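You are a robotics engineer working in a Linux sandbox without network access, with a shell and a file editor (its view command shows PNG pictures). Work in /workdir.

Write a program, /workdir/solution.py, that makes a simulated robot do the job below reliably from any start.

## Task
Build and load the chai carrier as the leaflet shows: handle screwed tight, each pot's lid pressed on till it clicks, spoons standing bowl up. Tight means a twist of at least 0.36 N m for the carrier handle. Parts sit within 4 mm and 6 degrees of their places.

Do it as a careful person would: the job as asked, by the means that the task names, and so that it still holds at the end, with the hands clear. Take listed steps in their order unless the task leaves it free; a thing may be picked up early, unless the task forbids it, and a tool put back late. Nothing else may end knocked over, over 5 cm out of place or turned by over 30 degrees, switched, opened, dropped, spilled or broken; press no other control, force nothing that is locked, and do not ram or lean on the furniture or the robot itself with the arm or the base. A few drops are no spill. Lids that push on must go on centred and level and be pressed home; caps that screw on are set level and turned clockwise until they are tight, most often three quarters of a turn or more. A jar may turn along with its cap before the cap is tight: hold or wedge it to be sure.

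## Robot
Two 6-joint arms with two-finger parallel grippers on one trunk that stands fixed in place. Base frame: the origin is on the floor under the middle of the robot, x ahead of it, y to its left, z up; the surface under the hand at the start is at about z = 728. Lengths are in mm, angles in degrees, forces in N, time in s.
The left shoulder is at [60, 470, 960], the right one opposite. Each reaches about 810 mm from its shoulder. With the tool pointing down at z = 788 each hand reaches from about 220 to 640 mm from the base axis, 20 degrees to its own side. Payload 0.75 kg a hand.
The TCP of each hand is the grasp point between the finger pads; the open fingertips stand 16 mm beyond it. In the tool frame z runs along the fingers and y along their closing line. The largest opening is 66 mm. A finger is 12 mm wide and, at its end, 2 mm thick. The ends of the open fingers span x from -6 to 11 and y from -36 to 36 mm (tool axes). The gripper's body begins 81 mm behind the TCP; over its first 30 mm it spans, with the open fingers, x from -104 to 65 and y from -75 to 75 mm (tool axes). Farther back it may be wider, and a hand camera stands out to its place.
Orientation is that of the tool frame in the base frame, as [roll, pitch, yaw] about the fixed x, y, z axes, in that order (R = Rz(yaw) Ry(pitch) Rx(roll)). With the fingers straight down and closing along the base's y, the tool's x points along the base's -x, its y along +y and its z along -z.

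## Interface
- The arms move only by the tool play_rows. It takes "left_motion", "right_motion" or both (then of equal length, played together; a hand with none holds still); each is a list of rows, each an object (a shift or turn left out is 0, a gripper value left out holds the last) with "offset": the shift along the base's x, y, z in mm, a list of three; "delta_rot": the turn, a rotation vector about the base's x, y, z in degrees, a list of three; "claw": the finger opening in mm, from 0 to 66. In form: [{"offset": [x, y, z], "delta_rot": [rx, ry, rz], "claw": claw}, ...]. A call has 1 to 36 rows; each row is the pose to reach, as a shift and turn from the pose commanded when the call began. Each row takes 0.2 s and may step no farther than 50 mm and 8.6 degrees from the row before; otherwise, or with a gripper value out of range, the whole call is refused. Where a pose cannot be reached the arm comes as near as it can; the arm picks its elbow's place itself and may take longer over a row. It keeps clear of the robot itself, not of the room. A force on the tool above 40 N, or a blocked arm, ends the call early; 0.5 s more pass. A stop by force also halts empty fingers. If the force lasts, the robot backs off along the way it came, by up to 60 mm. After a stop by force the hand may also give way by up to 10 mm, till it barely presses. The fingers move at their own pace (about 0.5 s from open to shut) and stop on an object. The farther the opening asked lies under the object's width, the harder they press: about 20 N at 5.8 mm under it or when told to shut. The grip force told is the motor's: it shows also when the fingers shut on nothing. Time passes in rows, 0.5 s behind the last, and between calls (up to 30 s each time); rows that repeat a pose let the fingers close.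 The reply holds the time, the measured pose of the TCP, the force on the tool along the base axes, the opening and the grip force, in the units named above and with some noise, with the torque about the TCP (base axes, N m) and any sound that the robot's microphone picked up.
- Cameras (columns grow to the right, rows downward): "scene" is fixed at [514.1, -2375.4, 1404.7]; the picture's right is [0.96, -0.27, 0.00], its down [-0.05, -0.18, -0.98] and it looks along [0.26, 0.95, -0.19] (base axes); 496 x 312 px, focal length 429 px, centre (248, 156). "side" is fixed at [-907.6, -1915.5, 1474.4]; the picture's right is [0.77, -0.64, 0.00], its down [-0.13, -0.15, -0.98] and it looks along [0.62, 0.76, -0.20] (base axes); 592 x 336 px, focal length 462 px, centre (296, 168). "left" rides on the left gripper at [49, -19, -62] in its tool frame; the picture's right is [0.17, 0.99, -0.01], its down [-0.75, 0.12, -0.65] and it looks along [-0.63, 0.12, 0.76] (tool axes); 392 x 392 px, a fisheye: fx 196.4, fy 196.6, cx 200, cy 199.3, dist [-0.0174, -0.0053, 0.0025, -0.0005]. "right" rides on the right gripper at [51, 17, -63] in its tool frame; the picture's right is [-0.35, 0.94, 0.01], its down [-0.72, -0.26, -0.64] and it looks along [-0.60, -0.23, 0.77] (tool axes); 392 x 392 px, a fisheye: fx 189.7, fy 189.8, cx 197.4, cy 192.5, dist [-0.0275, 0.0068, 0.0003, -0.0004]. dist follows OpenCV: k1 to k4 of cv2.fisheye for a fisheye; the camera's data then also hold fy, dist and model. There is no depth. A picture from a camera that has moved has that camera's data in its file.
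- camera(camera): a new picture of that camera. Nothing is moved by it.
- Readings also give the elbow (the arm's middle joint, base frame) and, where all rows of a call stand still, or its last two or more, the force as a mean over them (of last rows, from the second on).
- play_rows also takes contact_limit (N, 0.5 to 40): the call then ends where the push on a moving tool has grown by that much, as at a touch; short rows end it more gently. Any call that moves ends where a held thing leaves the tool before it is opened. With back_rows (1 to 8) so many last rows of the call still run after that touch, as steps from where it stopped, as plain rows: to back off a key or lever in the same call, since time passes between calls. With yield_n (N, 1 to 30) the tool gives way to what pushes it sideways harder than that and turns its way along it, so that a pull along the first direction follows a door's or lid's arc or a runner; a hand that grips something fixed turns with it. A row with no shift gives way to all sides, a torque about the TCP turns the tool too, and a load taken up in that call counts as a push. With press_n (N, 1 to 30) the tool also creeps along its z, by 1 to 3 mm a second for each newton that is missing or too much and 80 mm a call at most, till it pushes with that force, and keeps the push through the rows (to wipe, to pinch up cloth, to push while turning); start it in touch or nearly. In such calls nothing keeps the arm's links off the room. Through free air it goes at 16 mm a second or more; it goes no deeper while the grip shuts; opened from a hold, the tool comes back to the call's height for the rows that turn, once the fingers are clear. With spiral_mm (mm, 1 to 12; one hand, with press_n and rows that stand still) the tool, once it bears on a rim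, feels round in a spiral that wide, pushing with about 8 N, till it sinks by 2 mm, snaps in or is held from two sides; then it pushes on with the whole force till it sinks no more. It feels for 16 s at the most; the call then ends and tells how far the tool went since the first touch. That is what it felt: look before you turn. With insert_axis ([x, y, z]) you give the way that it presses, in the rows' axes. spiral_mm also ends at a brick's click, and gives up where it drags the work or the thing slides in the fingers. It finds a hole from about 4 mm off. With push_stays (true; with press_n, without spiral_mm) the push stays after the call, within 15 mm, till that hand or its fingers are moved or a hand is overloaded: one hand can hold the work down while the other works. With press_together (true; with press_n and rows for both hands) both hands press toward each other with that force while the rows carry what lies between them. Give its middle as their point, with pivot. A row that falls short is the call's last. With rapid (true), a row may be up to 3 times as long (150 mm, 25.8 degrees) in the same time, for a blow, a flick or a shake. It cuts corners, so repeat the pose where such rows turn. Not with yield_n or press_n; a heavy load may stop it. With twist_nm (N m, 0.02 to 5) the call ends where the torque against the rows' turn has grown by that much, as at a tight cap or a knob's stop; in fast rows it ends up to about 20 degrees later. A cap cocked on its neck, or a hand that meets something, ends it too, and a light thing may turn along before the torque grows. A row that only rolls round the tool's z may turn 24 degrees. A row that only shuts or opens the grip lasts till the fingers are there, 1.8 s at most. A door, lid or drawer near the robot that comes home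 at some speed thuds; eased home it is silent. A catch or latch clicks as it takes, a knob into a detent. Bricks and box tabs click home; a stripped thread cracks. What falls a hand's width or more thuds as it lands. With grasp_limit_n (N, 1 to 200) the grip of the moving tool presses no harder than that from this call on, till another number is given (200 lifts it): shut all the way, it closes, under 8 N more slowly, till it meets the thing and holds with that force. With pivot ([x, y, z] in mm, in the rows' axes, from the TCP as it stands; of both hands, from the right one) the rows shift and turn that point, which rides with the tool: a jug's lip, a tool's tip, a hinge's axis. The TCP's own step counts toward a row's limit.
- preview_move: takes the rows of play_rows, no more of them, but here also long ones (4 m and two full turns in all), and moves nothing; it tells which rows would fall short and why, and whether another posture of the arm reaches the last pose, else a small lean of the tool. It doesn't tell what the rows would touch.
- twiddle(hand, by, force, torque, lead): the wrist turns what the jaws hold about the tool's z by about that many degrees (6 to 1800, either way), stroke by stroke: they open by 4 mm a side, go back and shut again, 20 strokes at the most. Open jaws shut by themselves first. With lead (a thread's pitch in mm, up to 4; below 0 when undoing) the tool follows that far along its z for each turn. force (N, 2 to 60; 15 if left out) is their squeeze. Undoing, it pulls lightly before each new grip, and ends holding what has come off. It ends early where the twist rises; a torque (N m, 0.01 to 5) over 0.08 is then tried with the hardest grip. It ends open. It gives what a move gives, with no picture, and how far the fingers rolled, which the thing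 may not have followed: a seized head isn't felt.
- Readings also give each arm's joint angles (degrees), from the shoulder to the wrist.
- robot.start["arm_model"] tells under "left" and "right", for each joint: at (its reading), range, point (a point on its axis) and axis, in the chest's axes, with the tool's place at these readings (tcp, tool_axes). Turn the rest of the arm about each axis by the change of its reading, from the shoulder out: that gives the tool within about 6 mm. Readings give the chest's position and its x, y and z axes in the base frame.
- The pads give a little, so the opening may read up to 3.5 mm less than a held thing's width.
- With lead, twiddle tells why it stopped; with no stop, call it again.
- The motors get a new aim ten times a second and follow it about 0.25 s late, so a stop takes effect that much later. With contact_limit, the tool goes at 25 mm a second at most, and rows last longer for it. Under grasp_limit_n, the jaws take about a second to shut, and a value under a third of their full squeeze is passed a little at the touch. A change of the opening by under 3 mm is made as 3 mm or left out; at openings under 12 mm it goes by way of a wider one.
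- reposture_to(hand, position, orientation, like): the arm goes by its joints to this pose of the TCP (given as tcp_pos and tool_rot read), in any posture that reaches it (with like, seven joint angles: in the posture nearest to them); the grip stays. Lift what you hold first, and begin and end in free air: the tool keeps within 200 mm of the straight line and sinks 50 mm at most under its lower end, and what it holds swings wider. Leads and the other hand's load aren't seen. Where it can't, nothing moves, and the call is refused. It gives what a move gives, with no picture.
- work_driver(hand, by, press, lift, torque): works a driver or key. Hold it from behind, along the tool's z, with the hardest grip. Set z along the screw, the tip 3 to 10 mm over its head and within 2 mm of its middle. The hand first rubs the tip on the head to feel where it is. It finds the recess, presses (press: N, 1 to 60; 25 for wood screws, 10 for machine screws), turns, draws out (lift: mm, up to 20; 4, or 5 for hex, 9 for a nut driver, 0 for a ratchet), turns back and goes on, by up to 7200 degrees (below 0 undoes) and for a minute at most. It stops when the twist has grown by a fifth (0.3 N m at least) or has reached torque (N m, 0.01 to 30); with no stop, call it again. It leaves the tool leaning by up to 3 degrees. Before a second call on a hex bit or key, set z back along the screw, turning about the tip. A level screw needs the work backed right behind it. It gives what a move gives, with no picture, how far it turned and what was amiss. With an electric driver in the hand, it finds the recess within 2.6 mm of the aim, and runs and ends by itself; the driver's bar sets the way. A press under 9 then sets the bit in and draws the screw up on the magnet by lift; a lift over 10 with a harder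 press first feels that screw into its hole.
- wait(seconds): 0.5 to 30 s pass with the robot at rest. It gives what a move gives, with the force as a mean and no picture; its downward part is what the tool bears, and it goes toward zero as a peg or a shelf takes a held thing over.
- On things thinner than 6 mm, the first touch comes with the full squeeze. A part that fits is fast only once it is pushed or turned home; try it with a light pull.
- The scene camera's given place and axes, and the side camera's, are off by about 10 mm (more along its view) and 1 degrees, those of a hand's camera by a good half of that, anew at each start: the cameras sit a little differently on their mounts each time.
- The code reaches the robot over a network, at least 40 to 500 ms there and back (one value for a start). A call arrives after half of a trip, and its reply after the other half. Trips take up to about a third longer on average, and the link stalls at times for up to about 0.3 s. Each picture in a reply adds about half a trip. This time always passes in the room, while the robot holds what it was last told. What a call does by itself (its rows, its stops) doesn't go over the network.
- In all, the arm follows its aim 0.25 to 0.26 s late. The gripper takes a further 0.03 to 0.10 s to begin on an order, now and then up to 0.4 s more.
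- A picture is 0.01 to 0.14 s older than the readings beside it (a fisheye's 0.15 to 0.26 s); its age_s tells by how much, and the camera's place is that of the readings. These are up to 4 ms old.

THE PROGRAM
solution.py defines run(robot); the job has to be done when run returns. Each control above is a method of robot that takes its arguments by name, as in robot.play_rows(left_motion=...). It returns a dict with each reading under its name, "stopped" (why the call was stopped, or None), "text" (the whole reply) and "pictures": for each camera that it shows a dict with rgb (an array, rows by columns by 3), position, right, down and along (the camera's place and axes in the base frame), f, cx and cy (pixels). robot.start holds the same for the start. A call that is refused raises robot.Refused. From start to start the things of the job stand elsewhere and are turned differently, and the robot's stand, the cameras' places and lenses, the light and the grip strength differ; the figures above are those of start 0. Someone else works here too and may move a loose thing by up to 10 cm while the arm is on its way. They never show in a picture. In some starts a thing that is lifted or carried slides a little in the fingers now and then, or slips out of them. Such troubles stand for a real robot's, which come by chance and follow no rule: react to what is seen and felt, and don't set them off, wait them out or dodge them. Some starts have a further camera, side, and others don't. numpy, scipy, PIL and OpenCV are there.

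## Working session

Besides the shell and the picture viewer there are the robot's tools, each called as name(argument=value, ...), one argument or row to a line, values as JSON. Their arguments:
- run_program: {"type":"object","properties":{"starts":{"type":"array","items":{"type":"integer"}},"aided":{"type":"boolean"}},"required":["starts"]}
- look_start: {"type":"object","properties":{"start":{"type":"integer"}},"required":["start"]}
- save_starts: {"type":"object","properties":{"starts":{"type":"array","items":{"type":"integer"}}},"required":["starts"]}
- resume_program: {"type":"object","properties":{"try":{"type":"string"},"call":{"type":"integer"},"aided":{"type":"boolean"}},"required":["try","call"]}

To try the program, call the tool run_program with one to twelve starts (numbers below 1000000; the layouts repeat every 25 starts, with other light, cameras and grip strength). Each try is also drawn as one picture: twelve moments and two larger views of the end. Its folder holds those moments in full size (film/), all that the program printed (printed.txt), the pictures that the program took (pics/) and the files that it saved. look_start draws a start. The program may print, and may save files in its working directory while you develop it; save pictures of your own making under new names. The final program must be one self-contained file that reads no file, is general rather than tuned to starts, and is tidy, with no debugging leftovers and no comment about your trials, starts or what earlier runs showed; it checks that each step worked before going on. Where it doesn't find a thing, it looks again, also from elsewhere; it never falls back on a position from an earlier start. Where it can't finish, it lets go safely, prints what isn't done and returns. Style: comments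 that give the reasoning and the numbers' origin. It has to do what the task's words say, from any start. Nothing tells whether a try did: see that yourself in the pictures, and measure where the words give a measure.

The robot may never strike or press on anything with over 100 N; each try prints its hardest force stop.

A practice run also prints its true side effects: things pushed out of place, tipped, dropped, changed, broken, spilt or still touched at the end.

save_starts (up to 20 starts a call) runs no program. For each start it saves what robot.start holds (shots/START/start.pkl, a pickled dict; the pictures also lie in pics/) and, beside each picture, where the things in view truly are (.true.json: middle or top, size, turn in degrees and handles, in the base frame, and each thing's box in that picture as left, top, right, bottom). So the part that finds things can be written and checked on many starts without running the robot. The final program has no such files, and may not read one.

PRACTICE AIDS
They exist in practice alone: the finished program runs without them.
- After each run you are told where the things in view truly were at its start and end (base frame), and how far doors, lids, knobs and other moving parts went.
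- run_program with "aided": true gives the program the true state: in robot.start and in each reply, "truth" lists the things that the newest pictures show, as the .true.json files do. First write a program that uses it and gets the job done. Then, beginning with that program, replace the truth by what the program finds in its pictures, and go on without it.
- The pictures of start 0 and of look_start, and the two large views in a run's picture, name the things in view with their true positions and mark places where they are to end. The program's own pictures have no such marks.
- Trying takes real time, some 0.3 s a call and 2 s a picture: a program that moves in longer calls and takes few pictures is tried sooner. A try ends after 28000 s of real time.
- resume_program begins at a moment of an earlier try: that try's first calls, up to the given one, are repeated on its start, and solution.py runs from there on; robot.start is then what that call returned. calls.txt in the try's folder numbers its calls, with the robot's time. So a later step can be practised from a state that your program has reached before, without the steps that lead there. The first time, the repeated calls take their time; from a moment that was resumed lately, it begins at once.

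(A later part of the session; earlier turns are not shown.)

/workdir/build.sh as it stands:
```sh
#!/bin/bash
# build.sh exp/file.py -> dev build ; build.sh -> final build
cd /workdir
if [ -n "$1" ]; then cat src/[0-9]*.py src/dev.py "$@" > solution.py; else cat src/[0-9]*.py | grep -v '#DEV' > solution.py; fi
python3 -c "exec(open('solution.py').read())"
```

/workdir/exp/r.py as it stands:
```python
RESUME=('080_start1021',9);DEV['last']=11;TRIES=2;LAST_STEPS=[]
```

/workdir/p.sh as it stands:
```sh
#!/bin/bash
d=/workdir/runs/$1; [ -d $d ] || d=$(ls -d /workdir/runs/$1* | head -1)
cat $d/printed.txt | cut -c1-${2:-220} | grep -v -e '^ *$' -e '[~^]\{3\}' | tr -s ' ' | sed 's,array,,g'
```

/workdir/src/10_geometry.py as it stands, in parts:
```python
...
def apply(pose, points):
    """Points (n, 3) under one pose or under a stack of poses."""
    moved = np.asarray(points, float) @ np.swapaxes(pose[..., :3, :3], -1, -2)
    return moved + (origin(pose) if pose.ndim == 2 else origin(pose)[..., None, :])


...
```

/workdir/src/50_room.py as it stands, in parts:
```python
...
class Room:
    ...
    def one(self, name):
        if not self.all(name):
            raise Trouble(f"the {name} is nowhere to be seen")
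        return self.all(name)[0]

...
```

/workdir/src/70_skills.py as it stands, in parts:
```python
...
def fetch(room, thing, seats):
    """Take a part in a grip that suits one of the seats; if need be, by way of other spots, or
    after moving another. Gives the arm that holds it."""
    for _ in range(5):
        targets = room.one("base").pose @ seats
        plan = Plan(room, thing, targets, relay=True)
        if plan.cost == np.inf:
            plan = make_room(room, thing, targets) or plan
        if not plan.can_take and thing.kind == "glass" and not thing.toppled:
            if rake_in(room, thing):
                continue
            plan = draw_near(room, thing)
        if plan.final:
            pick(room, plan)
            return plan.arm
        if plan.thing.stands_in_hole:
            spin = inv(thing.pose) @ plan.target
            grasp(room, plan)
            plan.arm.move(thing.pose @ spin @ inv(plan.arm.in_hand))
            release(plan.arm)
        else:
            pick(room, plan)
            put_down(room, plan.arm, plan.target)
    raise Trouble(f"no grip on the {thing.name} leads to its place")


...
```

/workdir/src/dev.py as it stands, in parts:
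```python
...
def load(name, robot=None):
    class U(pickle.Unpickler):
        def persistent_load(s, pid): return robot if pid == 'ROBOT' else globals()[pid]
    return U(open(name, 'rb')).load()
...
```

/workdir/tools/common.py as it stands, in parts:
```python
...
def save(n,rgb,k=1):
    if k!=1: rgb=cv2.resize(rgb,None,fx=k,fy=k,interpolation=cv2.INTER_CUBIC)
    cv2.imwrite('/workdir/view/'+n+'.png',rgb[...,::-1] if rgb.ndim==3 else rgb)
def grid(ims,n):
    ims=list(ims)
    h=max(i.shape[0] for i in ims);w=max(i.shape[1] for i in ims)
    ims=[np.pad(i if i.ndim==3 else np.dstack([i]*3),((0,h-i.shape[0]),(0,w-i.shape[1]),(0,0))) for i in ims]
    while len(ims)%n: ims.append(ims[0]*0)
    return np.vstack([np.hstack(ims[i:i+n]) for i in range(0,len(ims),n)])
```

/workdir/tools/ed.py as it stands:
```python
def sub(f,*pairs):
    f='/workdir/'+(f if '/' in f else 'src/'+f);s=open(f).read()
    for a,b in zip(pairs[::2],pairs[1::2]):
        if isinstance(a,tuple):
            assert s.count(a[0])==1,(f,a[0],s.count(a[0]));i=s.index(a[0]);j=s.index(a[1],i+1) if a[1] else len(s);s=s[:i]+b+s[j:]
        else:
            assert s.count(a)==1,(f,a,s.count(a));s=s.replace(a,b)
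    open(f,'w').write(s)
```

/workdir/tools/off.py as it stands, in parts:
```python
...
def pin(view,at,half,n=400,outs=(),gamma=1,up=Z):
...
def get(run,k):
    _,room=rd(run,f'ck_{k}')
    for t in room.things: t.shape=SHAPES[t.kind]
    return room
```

```bash
cd /workdir; echo "RESUME=('076_start246',9);DEV['last']=11;TRIES=2;LAST_STEPS=[]" > exp/r.py; ./build.sh exp/r.py; for r in 1013 1016 1022; do ./p.sh 080_start$r 150 | grep -B3 -A7 "is not where it should be"; echo; done;  ./p.sh 080_start1017 150 | grep -B12 -A24 "cannot reach"; ./p.sh 080_start1019 150 | grep -B8 -A18 "cannot be placed"
```

```text
[681/113] CHECKPOINT 13 clock 1227.0
[684/113] PLAN white lid right True 0.5 0.03 0.0 [ 2.3 0.9 31. ] [404.4 -91. 786.1]
[686/114] seen white lid 0.04 [ 2.8 -5.7 0. 0. -0. 0. ]
Trouble with the white lid pressed on: the white lid is not where it should be.
[686/114] TROUBLE Trouble at insert>fetch>pick>grasp>look_closely
[691/115] carrier 0.9 305 [-0.6 -1.4 1.1 0. -0. -0. ]
[698/118] looked again []
[699/118] PLAN white lid right True 0.6 0.03 0.0 [-0.4 2.5 31. ] [402.9 -90.6 785.8]
[701/119] seen white lid 1.39 [ 1.3 -0.1 0.6 0. 0. 0. ]
[703/119] at [-0.7 -0.6 -0.4 0.1 0.1 -0.1]
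[704/119] width 15.2 [-0.4 -0.9 -0.5 0.2 0.1 -0.1]

[694/110] CHECKPOINT 13 clock 1219.1
[697/110] PLAN white lid right True 0.71 7.0 7.0 [ 1.7 0. 31.3] [404.5 -24.4 799.1]
[699/111] seen white lid 0.28 [-1.2 -2.1 -0. -0. -0. -0. ]
Trouble with the white lid pressed on: the white lid is not where it should be.
[699/111] TROUBLE Trouble at insert>fetch>pick>grasp>look_closely
[704/112] carrier 0.93 304 [-0.5 -0.3 1.3 0.1 0.1 -0. ]
[711/115] looked again []
[712/115] PLAN white lid right True 0.98 14.0 14.0 [ 3.5 -2. 30.2] [404.1 -23.9 799.3]
[714/116] seen white lid 1.86 [ 0.2 -0.1 0.5 0. 0. 0. ]
[718/116] at [-0.4 0.1 0.1 -0. 0. 0. ]
[719/116] width 14.9 [-0.8 0.1 0.9 -0.1 -0.1 0. ]

[652/105] CHECKPOINT 12 clock 1108.3
[653/105] PLAN green pot right True 0.44 0.01 0.0 [ 1.9 -1.6 62. ] [357.3 -89.1 736.8]
[655/106] seen green pot 0.28 [-2.1 0.6 0. 0. 0. -0. ]
Trouble with the green pot in its hole: the green pot is not where it should be.
[655/106] TROUBLE Trouble at insert>fetch>pick>grasp>look_closely
[660/107] carrier 0.86 301 [-0.1 -0. 0.8 -0.1 0. 0. ]
[667/110] looked again []
[668/110] PLAN green pot right True 0.56 0.0 0.0 [ 0.9 2.3 62. ] [357.3 -89. 736.4]
[670/111] seen green pot 2.55 [ 0.3 -0. 0.5 -0. -0. -0. ]
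[674/111] at [-0.1 -0.8 -0.9 0.2 -0.1 0.1]
[675/111] width 47.4 [ 0.1 -1.1 -0.5 0.2 -0.3 -0.1]

[84/38] CHECKPOINT 0 clock 164.4
[86/38] PLAN sleeve right True 4.64 41.01 40.94 [-4.2 -5. 31.6] [559.3 44.5 721.4]
[89/39] seen sleeve 1.68 [ 0.1 -0.9 -0.2 0. -0. 0. ]
[93/39] at [ 0.2 1. 0.1 -0.3 -0. 0. ]
[94/39] width 20.9 [ 1.2 1. 0.3 -0. 0.1 -0.2]
[96/40] hold sleeve 0.82 24 [ 0.6 -0.1 0.4 0. -0. -0. ] 20.9
[99/41] hold sleeve 0.77 26 [-0.5 -0.1 0.7 -0. -0. -0. ] 20.9
[99/41] carrier 0.79 153 [-4.7 -0.4 -5.3 -0.2 0.2 -0.2]
[101/41] near [ 0.9 -0.4 2.6] [-16.1 -15.8 5.2]
[102/41] over [0.3 0.5 3.3]
[103/41] enter 1.0 [0.6 2.3 2.7] [-2.8 -3.9 10. ]
[104/41] enter 1.8 [ -3.5 -4.9 -15.1] [23. 18.3 -6.8]
Trouble with the sleeve on the stud: the right arm cannot reach [556. 44. 760.].
[105/41] TROUBLE Trouble at insert>lower>move
[108/42] hold sleeve 0.64 22 [-0.8 -0.1 -1.3 0. -0. -0. ] 19.4
[110/42] put [ 1.2 0.7 -1.8]
[113/43] seen sleeve 1.66 [ 1.6 1. -0.4 0. 0. 0. ]
[117/44] carrier 0.78 343 [ 6.2 -4. -3. -0.4 -0.1 -0.1]
[124/47] looked again []
[125/47] PLAN sleeve right True 2.36 41.01 41.0 [-1.7 -2.1 34.9] [554.8 43.4 718.9]
[127/48] seen sleeve 1.64 [-1.8 1.8 -0.3 0. 0. 0. ]
[129/48] at [ 0.6 -0.9 0.4 0. 0.3 -0.3]
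[130/48] width 19.7 [ 0.5 -0.9 1.2 0.2 0.1 -0.1]
[132/49] hold sleeve 0.85 48 [-0.3 -0. -0.2 -0. 0. 0. ] 19.7
[135/50] hold sleeve 0.89 49 [ 0.6 -0.2 3.3 0. -0. -0. ] 19.4
[135/50] carrier 0.88 190 [-2.3 -0.1 -0.1 -0.6 0.2 0.3]
[137/50] near [-1.5 -0.6 -0. ] [-1.7 -0.9 3. ]
[140/50] over [-0.5 0.4 5. ]
[141/50] enter 1.0 [ 0.4 1.5 -3.6] [-14.1 -15.1 5.4]
[142/50] enter 1.8 [ -2.5 -3.2 -17.1] [11.6 11.1 -6.6]
[145/50] down True [ 0.1 1.3 -0.4] None
[148/51] carrier 0.9 197 [ 0.8 -2.6 -0.4 -0.5 0.2 0. ]
[148/51] INSPECT sleeve 1.63 1.95 0.57 [ 3.9 3.4 -1.4] 1.48 None
[148/51] CHECKPOINT 1 clock 313.4
[154/52] carrier 0.87 325 [-1.4 0.7 -3.2 -0.2 0.4 0. ]
[161/54] carrier 0.77 498 [ 2.2 -0.6 -2.3 -0.6 -0.4 -0.7]
[161/54] correction True [ 2.2 -0.6 0.9 0. 0. -0.7]
[223/67] CHECKPOINT 3 clock 438.0
[224/67] PLAN handle right True 5.73 27.32 63.0 [ 0. 10. 76.3] [364. 119.2 763. ]
[226/68] seen handle 1.7 [-0.1 -0.8 -0.5 -1. -0.9 0.3]
[230/68] at [ 0.6 -0.4 -0.2 -0.3 -0.2 -0.1]
[231/68] width 9.0 [ 0.5 -0.6 1.4 -0.2 -0.4 -0.2]
[233/69] hold handle 0.94 85 [-0. -0.7 0.3 1.2 -3.6 -0.7] 9.0
[236/70] hold handle 0.96 78 [ 1.4 0.4 -0.3 1.4 -8.6 -0.8] 9.0
[236/70] carrier 0.96 125 [ 1. -0.3 1.4 -0.2 0.1 -0.1]
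Trouble with the handle screwed on tight: the handle cannot be placed as it is held.
[236/70] TROUBLE Trouble at screw_on_handle>insert>hover>best_place
[239/71] hold handle 0.83 78 [-0.1 -0.2 0.1 -0.9 0.3 0.3] 9.0
[241/71] put [ 0.1 0.1 -2.7]
[244/72] seen handle 1.73 [-0. 0.2 -2.7 -2.7 -1.5 -0.4]
[247/73] carrier 0.98 351 [-0.4 -0. 1.2 0.2 0.1 -0. ]
[254/76] looked again []
[255/76] PLAN handle right True 4.5 28.09 63.0 [ 0. 7.8 88.8] [363.6 118.6 762.8]
[258/77] seen handle 1.51 [-1. -0.6 -0.8 0.3 -1.7 -0.9]
[260/77] at [ 0.7 0.3 -0.8 -0.1 0.3 0.1]
[261/77] width 9.1 [ 1.2 0. -0.9 -0. 0.4 0. ]
[263/78] hold handle 0.87 101 [-0.2 -0.3 -0.2 0.4 -0.1 0.1] 9.1
[267/79] hold handle 0.83 98 [-0.1 0.3 -0.5 0.4 0.1 0.3] 9.1
[267/79] carrier 0.91 143 [-0.8 -0.3 0.6 -0.2 0.2 -0. ]
[269/80] hold handle 0.77 98 [ 0.1 -0.6 0.1 -0.1 -0. 0.4] 9.1
[269/80] carrier 0.93 142 [-0.3 -0. 0.7 -0.1 0.1 -0.1]
[271/80] near [ 1.4 -1. -0.8] [10.1 9.7 -7.4]
[274/80] over [-1. -0.7 -0.4]
[275/80] enter 1.0 [ 0.9 2. -1. ] [-4.1 -6.3 4.7]
```

resume_program(
  try="076_start246",
  call=610,
  aided=true,
)

```text
start 246: the program ran to its end; ended at 1220 s after 97 calls; force stops 0; side effects: none; picture: runs/082_start246/film.png
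truly, at the start (base frame, mm): carrier base middle [597.0, 51.0, 751.0], turned -100.0 degrees; spacer sleeve middle [294.0, -342.0, 740.0], turned 95.0 degrees; ring plate middle [403.0, 78.0, 741.0], turned 64.0 degrees; cutting glass middle [430.0, 332.0, 766.0], turned 120.0 degrees; cutting glass middle [357.0, 427.0, 766.0], turned -55.0 degrees; cutting glass middle [623.0, 264.0, 766.0], turned 84.0 degrees; cutting glass middle [498.0, 412.0, 766.0], turned -165.0 degrees; cutting glass middle [782.0, 247.0, 766.0], turned -82.0 degrees; cutting glass middle [731.0, 365.0, 766.0], turned -8.0 degrees; white sugar pot middle [517.0, -176.0, 758.0], turned -17.0 degrees; green fennel pot middle [440.0, -208.0, 758.0], turned 58.0 degrees; stirring spoon middle [316.0, -185.0, 789.0], turned -97.0 degrees; stirring spoon middle [310.0, -228.0, 789.0], turned 22.0 degrees; carrier handle middle [440.0, -280.0, 735.0], turned 87.0 degrees; white pot lid middle [616.0, -209.0, 737.0], turned -35.0 degrees; green pot lid middle [656.0, -322.0, 737.0], turned 5.0 degrees
truly, at the end (base frame, mm): carrier base middle [399.0, 81.0, 751.0], turned -94.0 degrees; spacer sleeve middle [400.0, 80.0, 745.0], turned -131.0 degrees; ring plate middle [399.0, 81.0, 764.0], turned -94.0 degrees; cutting glass middle [355.0, 34.0, 771.0], turned 41.0 degrees; cutting glass middle [364.0, 135.0, 771.0], turned 141.0 degrees; cutting glass middle [435.0, 29.0, 771.0], turned 90.0 degrees; cutting glass middle [443.0, 129.0, 771.0], turned -20.0 degrees; cutting glass middle [370.0, 213.0, 771.0], turned -111.0 degrees; cutting glass middle [449.0, 207.0, 771.0], turned -124.0 degrees; white sugar pot middle [517.0, -176.0, 758.0], turned -17.0 degrees; green fennel pot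 middle [440.0, -208.0, 758.0], turned 58.0 degrees; stirring spoon middle [316.0, -185.0, 789.0], turned -97.0 degrees; stirring spoon middle [310.0, -228.0, 789.0], turned 22.0 degrees; carrier handle middle [399.0, 81.0, 836.0], turned 75.0 degrees; white pot lid middle [616.0, -209.0, 737.0], turned -35.0 degrees; green pot lid middle [656.0, -322.0, 737.0], turned 5.0 degrees
```

```bash
cd /workdir; ./p.sh 082_start246 150 | grep -v "near\|over\|enter\|hold\| at \|width"; grep -n -B3 -A6 "rake_in(room, thing)" src/70_skills.py
```

```text
[611/0] PLAN rest left False 8.17 28.0 28.0 [-89. -26. 19.1] [556.4 322.7 722.1]
[614/1] seen rest 2.15 [ 1. -0.5 0.1 -0. -0. -0.1]
[625/3] put [ 2.4 -1.6 -0.1]
[628/4] seen rest 2.29 [ 2.5 -1.9 -0. 0. -0. -0.3]
[629/4] PLAN rest left True 1.89 20.0 20.0 [-89. 29.4 17.6] [732.7 269.3 722.1]
[631/5] seen rest 1.96 [ 1.7 0.2 0.2 -0. 0. 0.2]
[639/7] seen glass 2.08 [-1. 0.2 -0.3 -0. -0. 0.1]
[648/7] !!MOVED cutting glass [782.0, 247.0, 766.0] [736.0, 228.0, 766.0] 0 hands [169, 784]
[648/7] RAKE [ 1.7 -0.5 3.4] [([449.0, 207.0, 771.0], -124.0, 0)] [12.5 -4.5 -7.8] [ 7. 3. -4.] 10.8 32.5
[649/7] RAKE [-1.1 0.9 1.3] [([449.0, 207.0, 771.0], -124.0, 0)] [-16.7 4.7 3.6] [ -9. -27. 17.] 10.8 33.2
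[650/7] RAKE [-0.2 2. -0.9] [([449.0, 207.0, 771.0], -124.0, 0)] [ 0.4 0.3 -7.4] [-14. -32. 8.] 10.8 33.3
[655/8] put [ 0.1 0.7 -0.3]
[658/9] seen rest 1.82 [-0.2 0.1 0.3 0. 0. 0.2]
[659/9] PLAN glass left True 3.22 49.08 49.0 [-1.3 1.1 70.1] [375.7 211. 728. ]
[662/10] seen glass 1.98 [ 2.5 2.4 0.2 -0. 0. -0.2]
[672/12] carrier 0.82 312 [-2. -0.3 0.7 -0. 0.1 0.3]
[687/12] down True [0.2 1. 1.3] [(([-129.7, -38.1]), 5.0, 0)]
[690/13] carrier 0.86 333 [ 0.1 -1. 1. -0.3 0.2 -0.3]
[690/13] INSPECT glass 2.04 2.37 0.68 [0.5 1.8 1. ] 1.8 [(([-129.7, -38.1]), 5.0, 0)]
[690/13] CHECKPOINT 10 clock 1166.5
[691/13] PLAN rest left True 0.85 4.0 4.0 [-89. 27.1 18.8] [606.6 351. 722.1]
[693/14] seen rest 1.93 [-1.1 -0. 0.2 0. 0. -0.1]
[704/16] put [ 2.9 -0.4 0.3]
[707/17] seen rest 2.02 [ 3.2 -0.4 0.1 0. -0. 0.3]
[707/17] CHECKPOINT 11 clock 1219.9
real 237 MB 498 cpu 86
310-        if plan.cost == np.inf:
311-            plan = make_room(room, thing, targets) or plan
312-        if not plan.can_take and thing.kind == "glass" and not thing.toppled:
313:            if rake_in(room, thing):
314-                continue
315-            plan = draw_near(room, thing)
316-        if plan.final:
317-            pick(room, plan)
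318-            return plan.arm
319-        if plan.thing.stands_in_hole:
```

```bash
cd /workdir/tools && cat > e.py <<'E'
from ed import *
sub('70_skills.py','''    after moving another. Gives the arm that holds it."""
    for _ in range(5):''','''    after moving another. Gives the arm that holds it."""
    for _ in range(6):''')
E
python3 e.py; cd ..; for r in 078_start1000 078_start1005 080_start1014 080_start1023; do echo $r; ./p.sh $r | grep BOWL; done; ls runs/080_start1014/film; cd tools; cat > x.py <<'E'
from off import *
ims=[]
for run in ('078_start1000','078_start1005','080_start1014','080_start1023'):
    V=load(f'/workdir/runs/{run}/views.pkl');room=get(run,19)
    for v in (V[-3],V[-1]):
        v.rgb=cv2.imdecode(v.rgb,-1);ims.append(pin(v,apply(room.one('base').pose,80*Z),150,400))
save('a',grid(ims,4))
E
python3 x.py
```

```text
078_start1000
[945/164] BOWL 3 3 1.23 [-5.1 2.8] None
[967/168] BOWL 3 3 1.42 [1.3 2.8] None
[973/171] BOWL 3 3 1.7 [-5.2 3.8] None
[990/175] BOWL 3 3 1.62 [ 1.7 -2.6] None
078_start1005
[877/147] BOWL 3 3 1.01 [-1.8 -6.4] None
[883/150] BOWL 3 3 1.38 [3.8 3.3] None
080_start1014
[652/106] BOWL 3 3 1.32 [-1. 4.5] None
[659/109] BOWL 3 3 1.63 [-1.9 6. ] None
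[676/113] BOWL 3 3 1.51 [-1.9 -3.1] None
080_start1023
[883/147] BOWL 3 3 1.4 [-3.1 -6. ] None
[901/151] BOWL 3 3 1.51 [4.3 2.3] None
[907/154] BOWL 3 3 1.52 [4.7 4.2] None
[923/158] BOWL 3 3 1.54 [-3.4 -3.7] None
00_0s.png
01_41s.png
02_89s.png
03_128s.png
04_213s.png
05_300s.png
06_377s.png
07_516s.png
08_707s.png
09_871s.png
10_1024s.png
11_1162s.png
```

View /workdir/view/a.png

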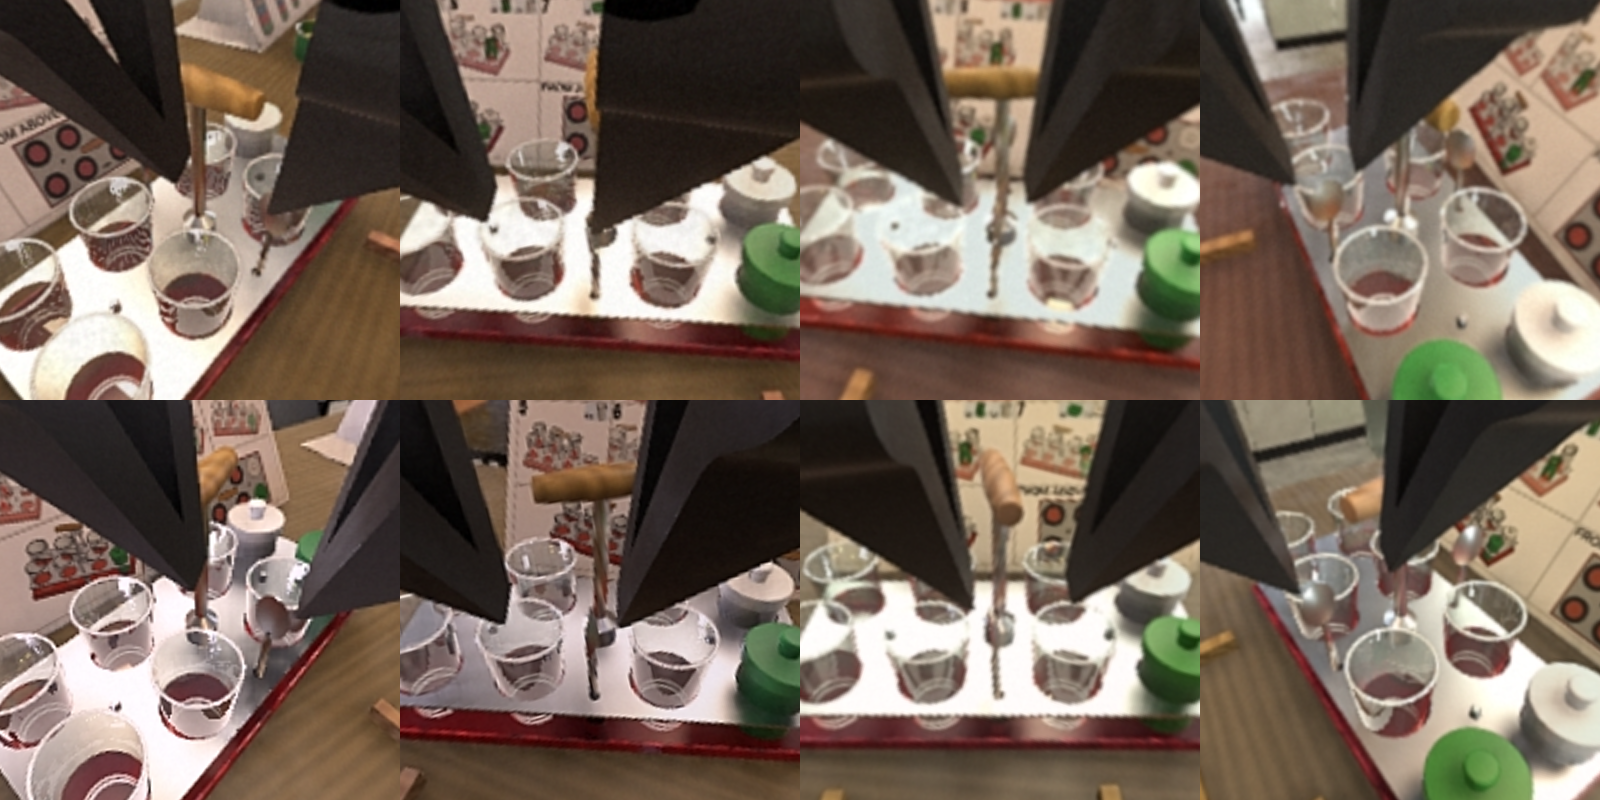

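```bash
cd /workdir; ./build.sh exp/full.py
```

```text
(no output)
```

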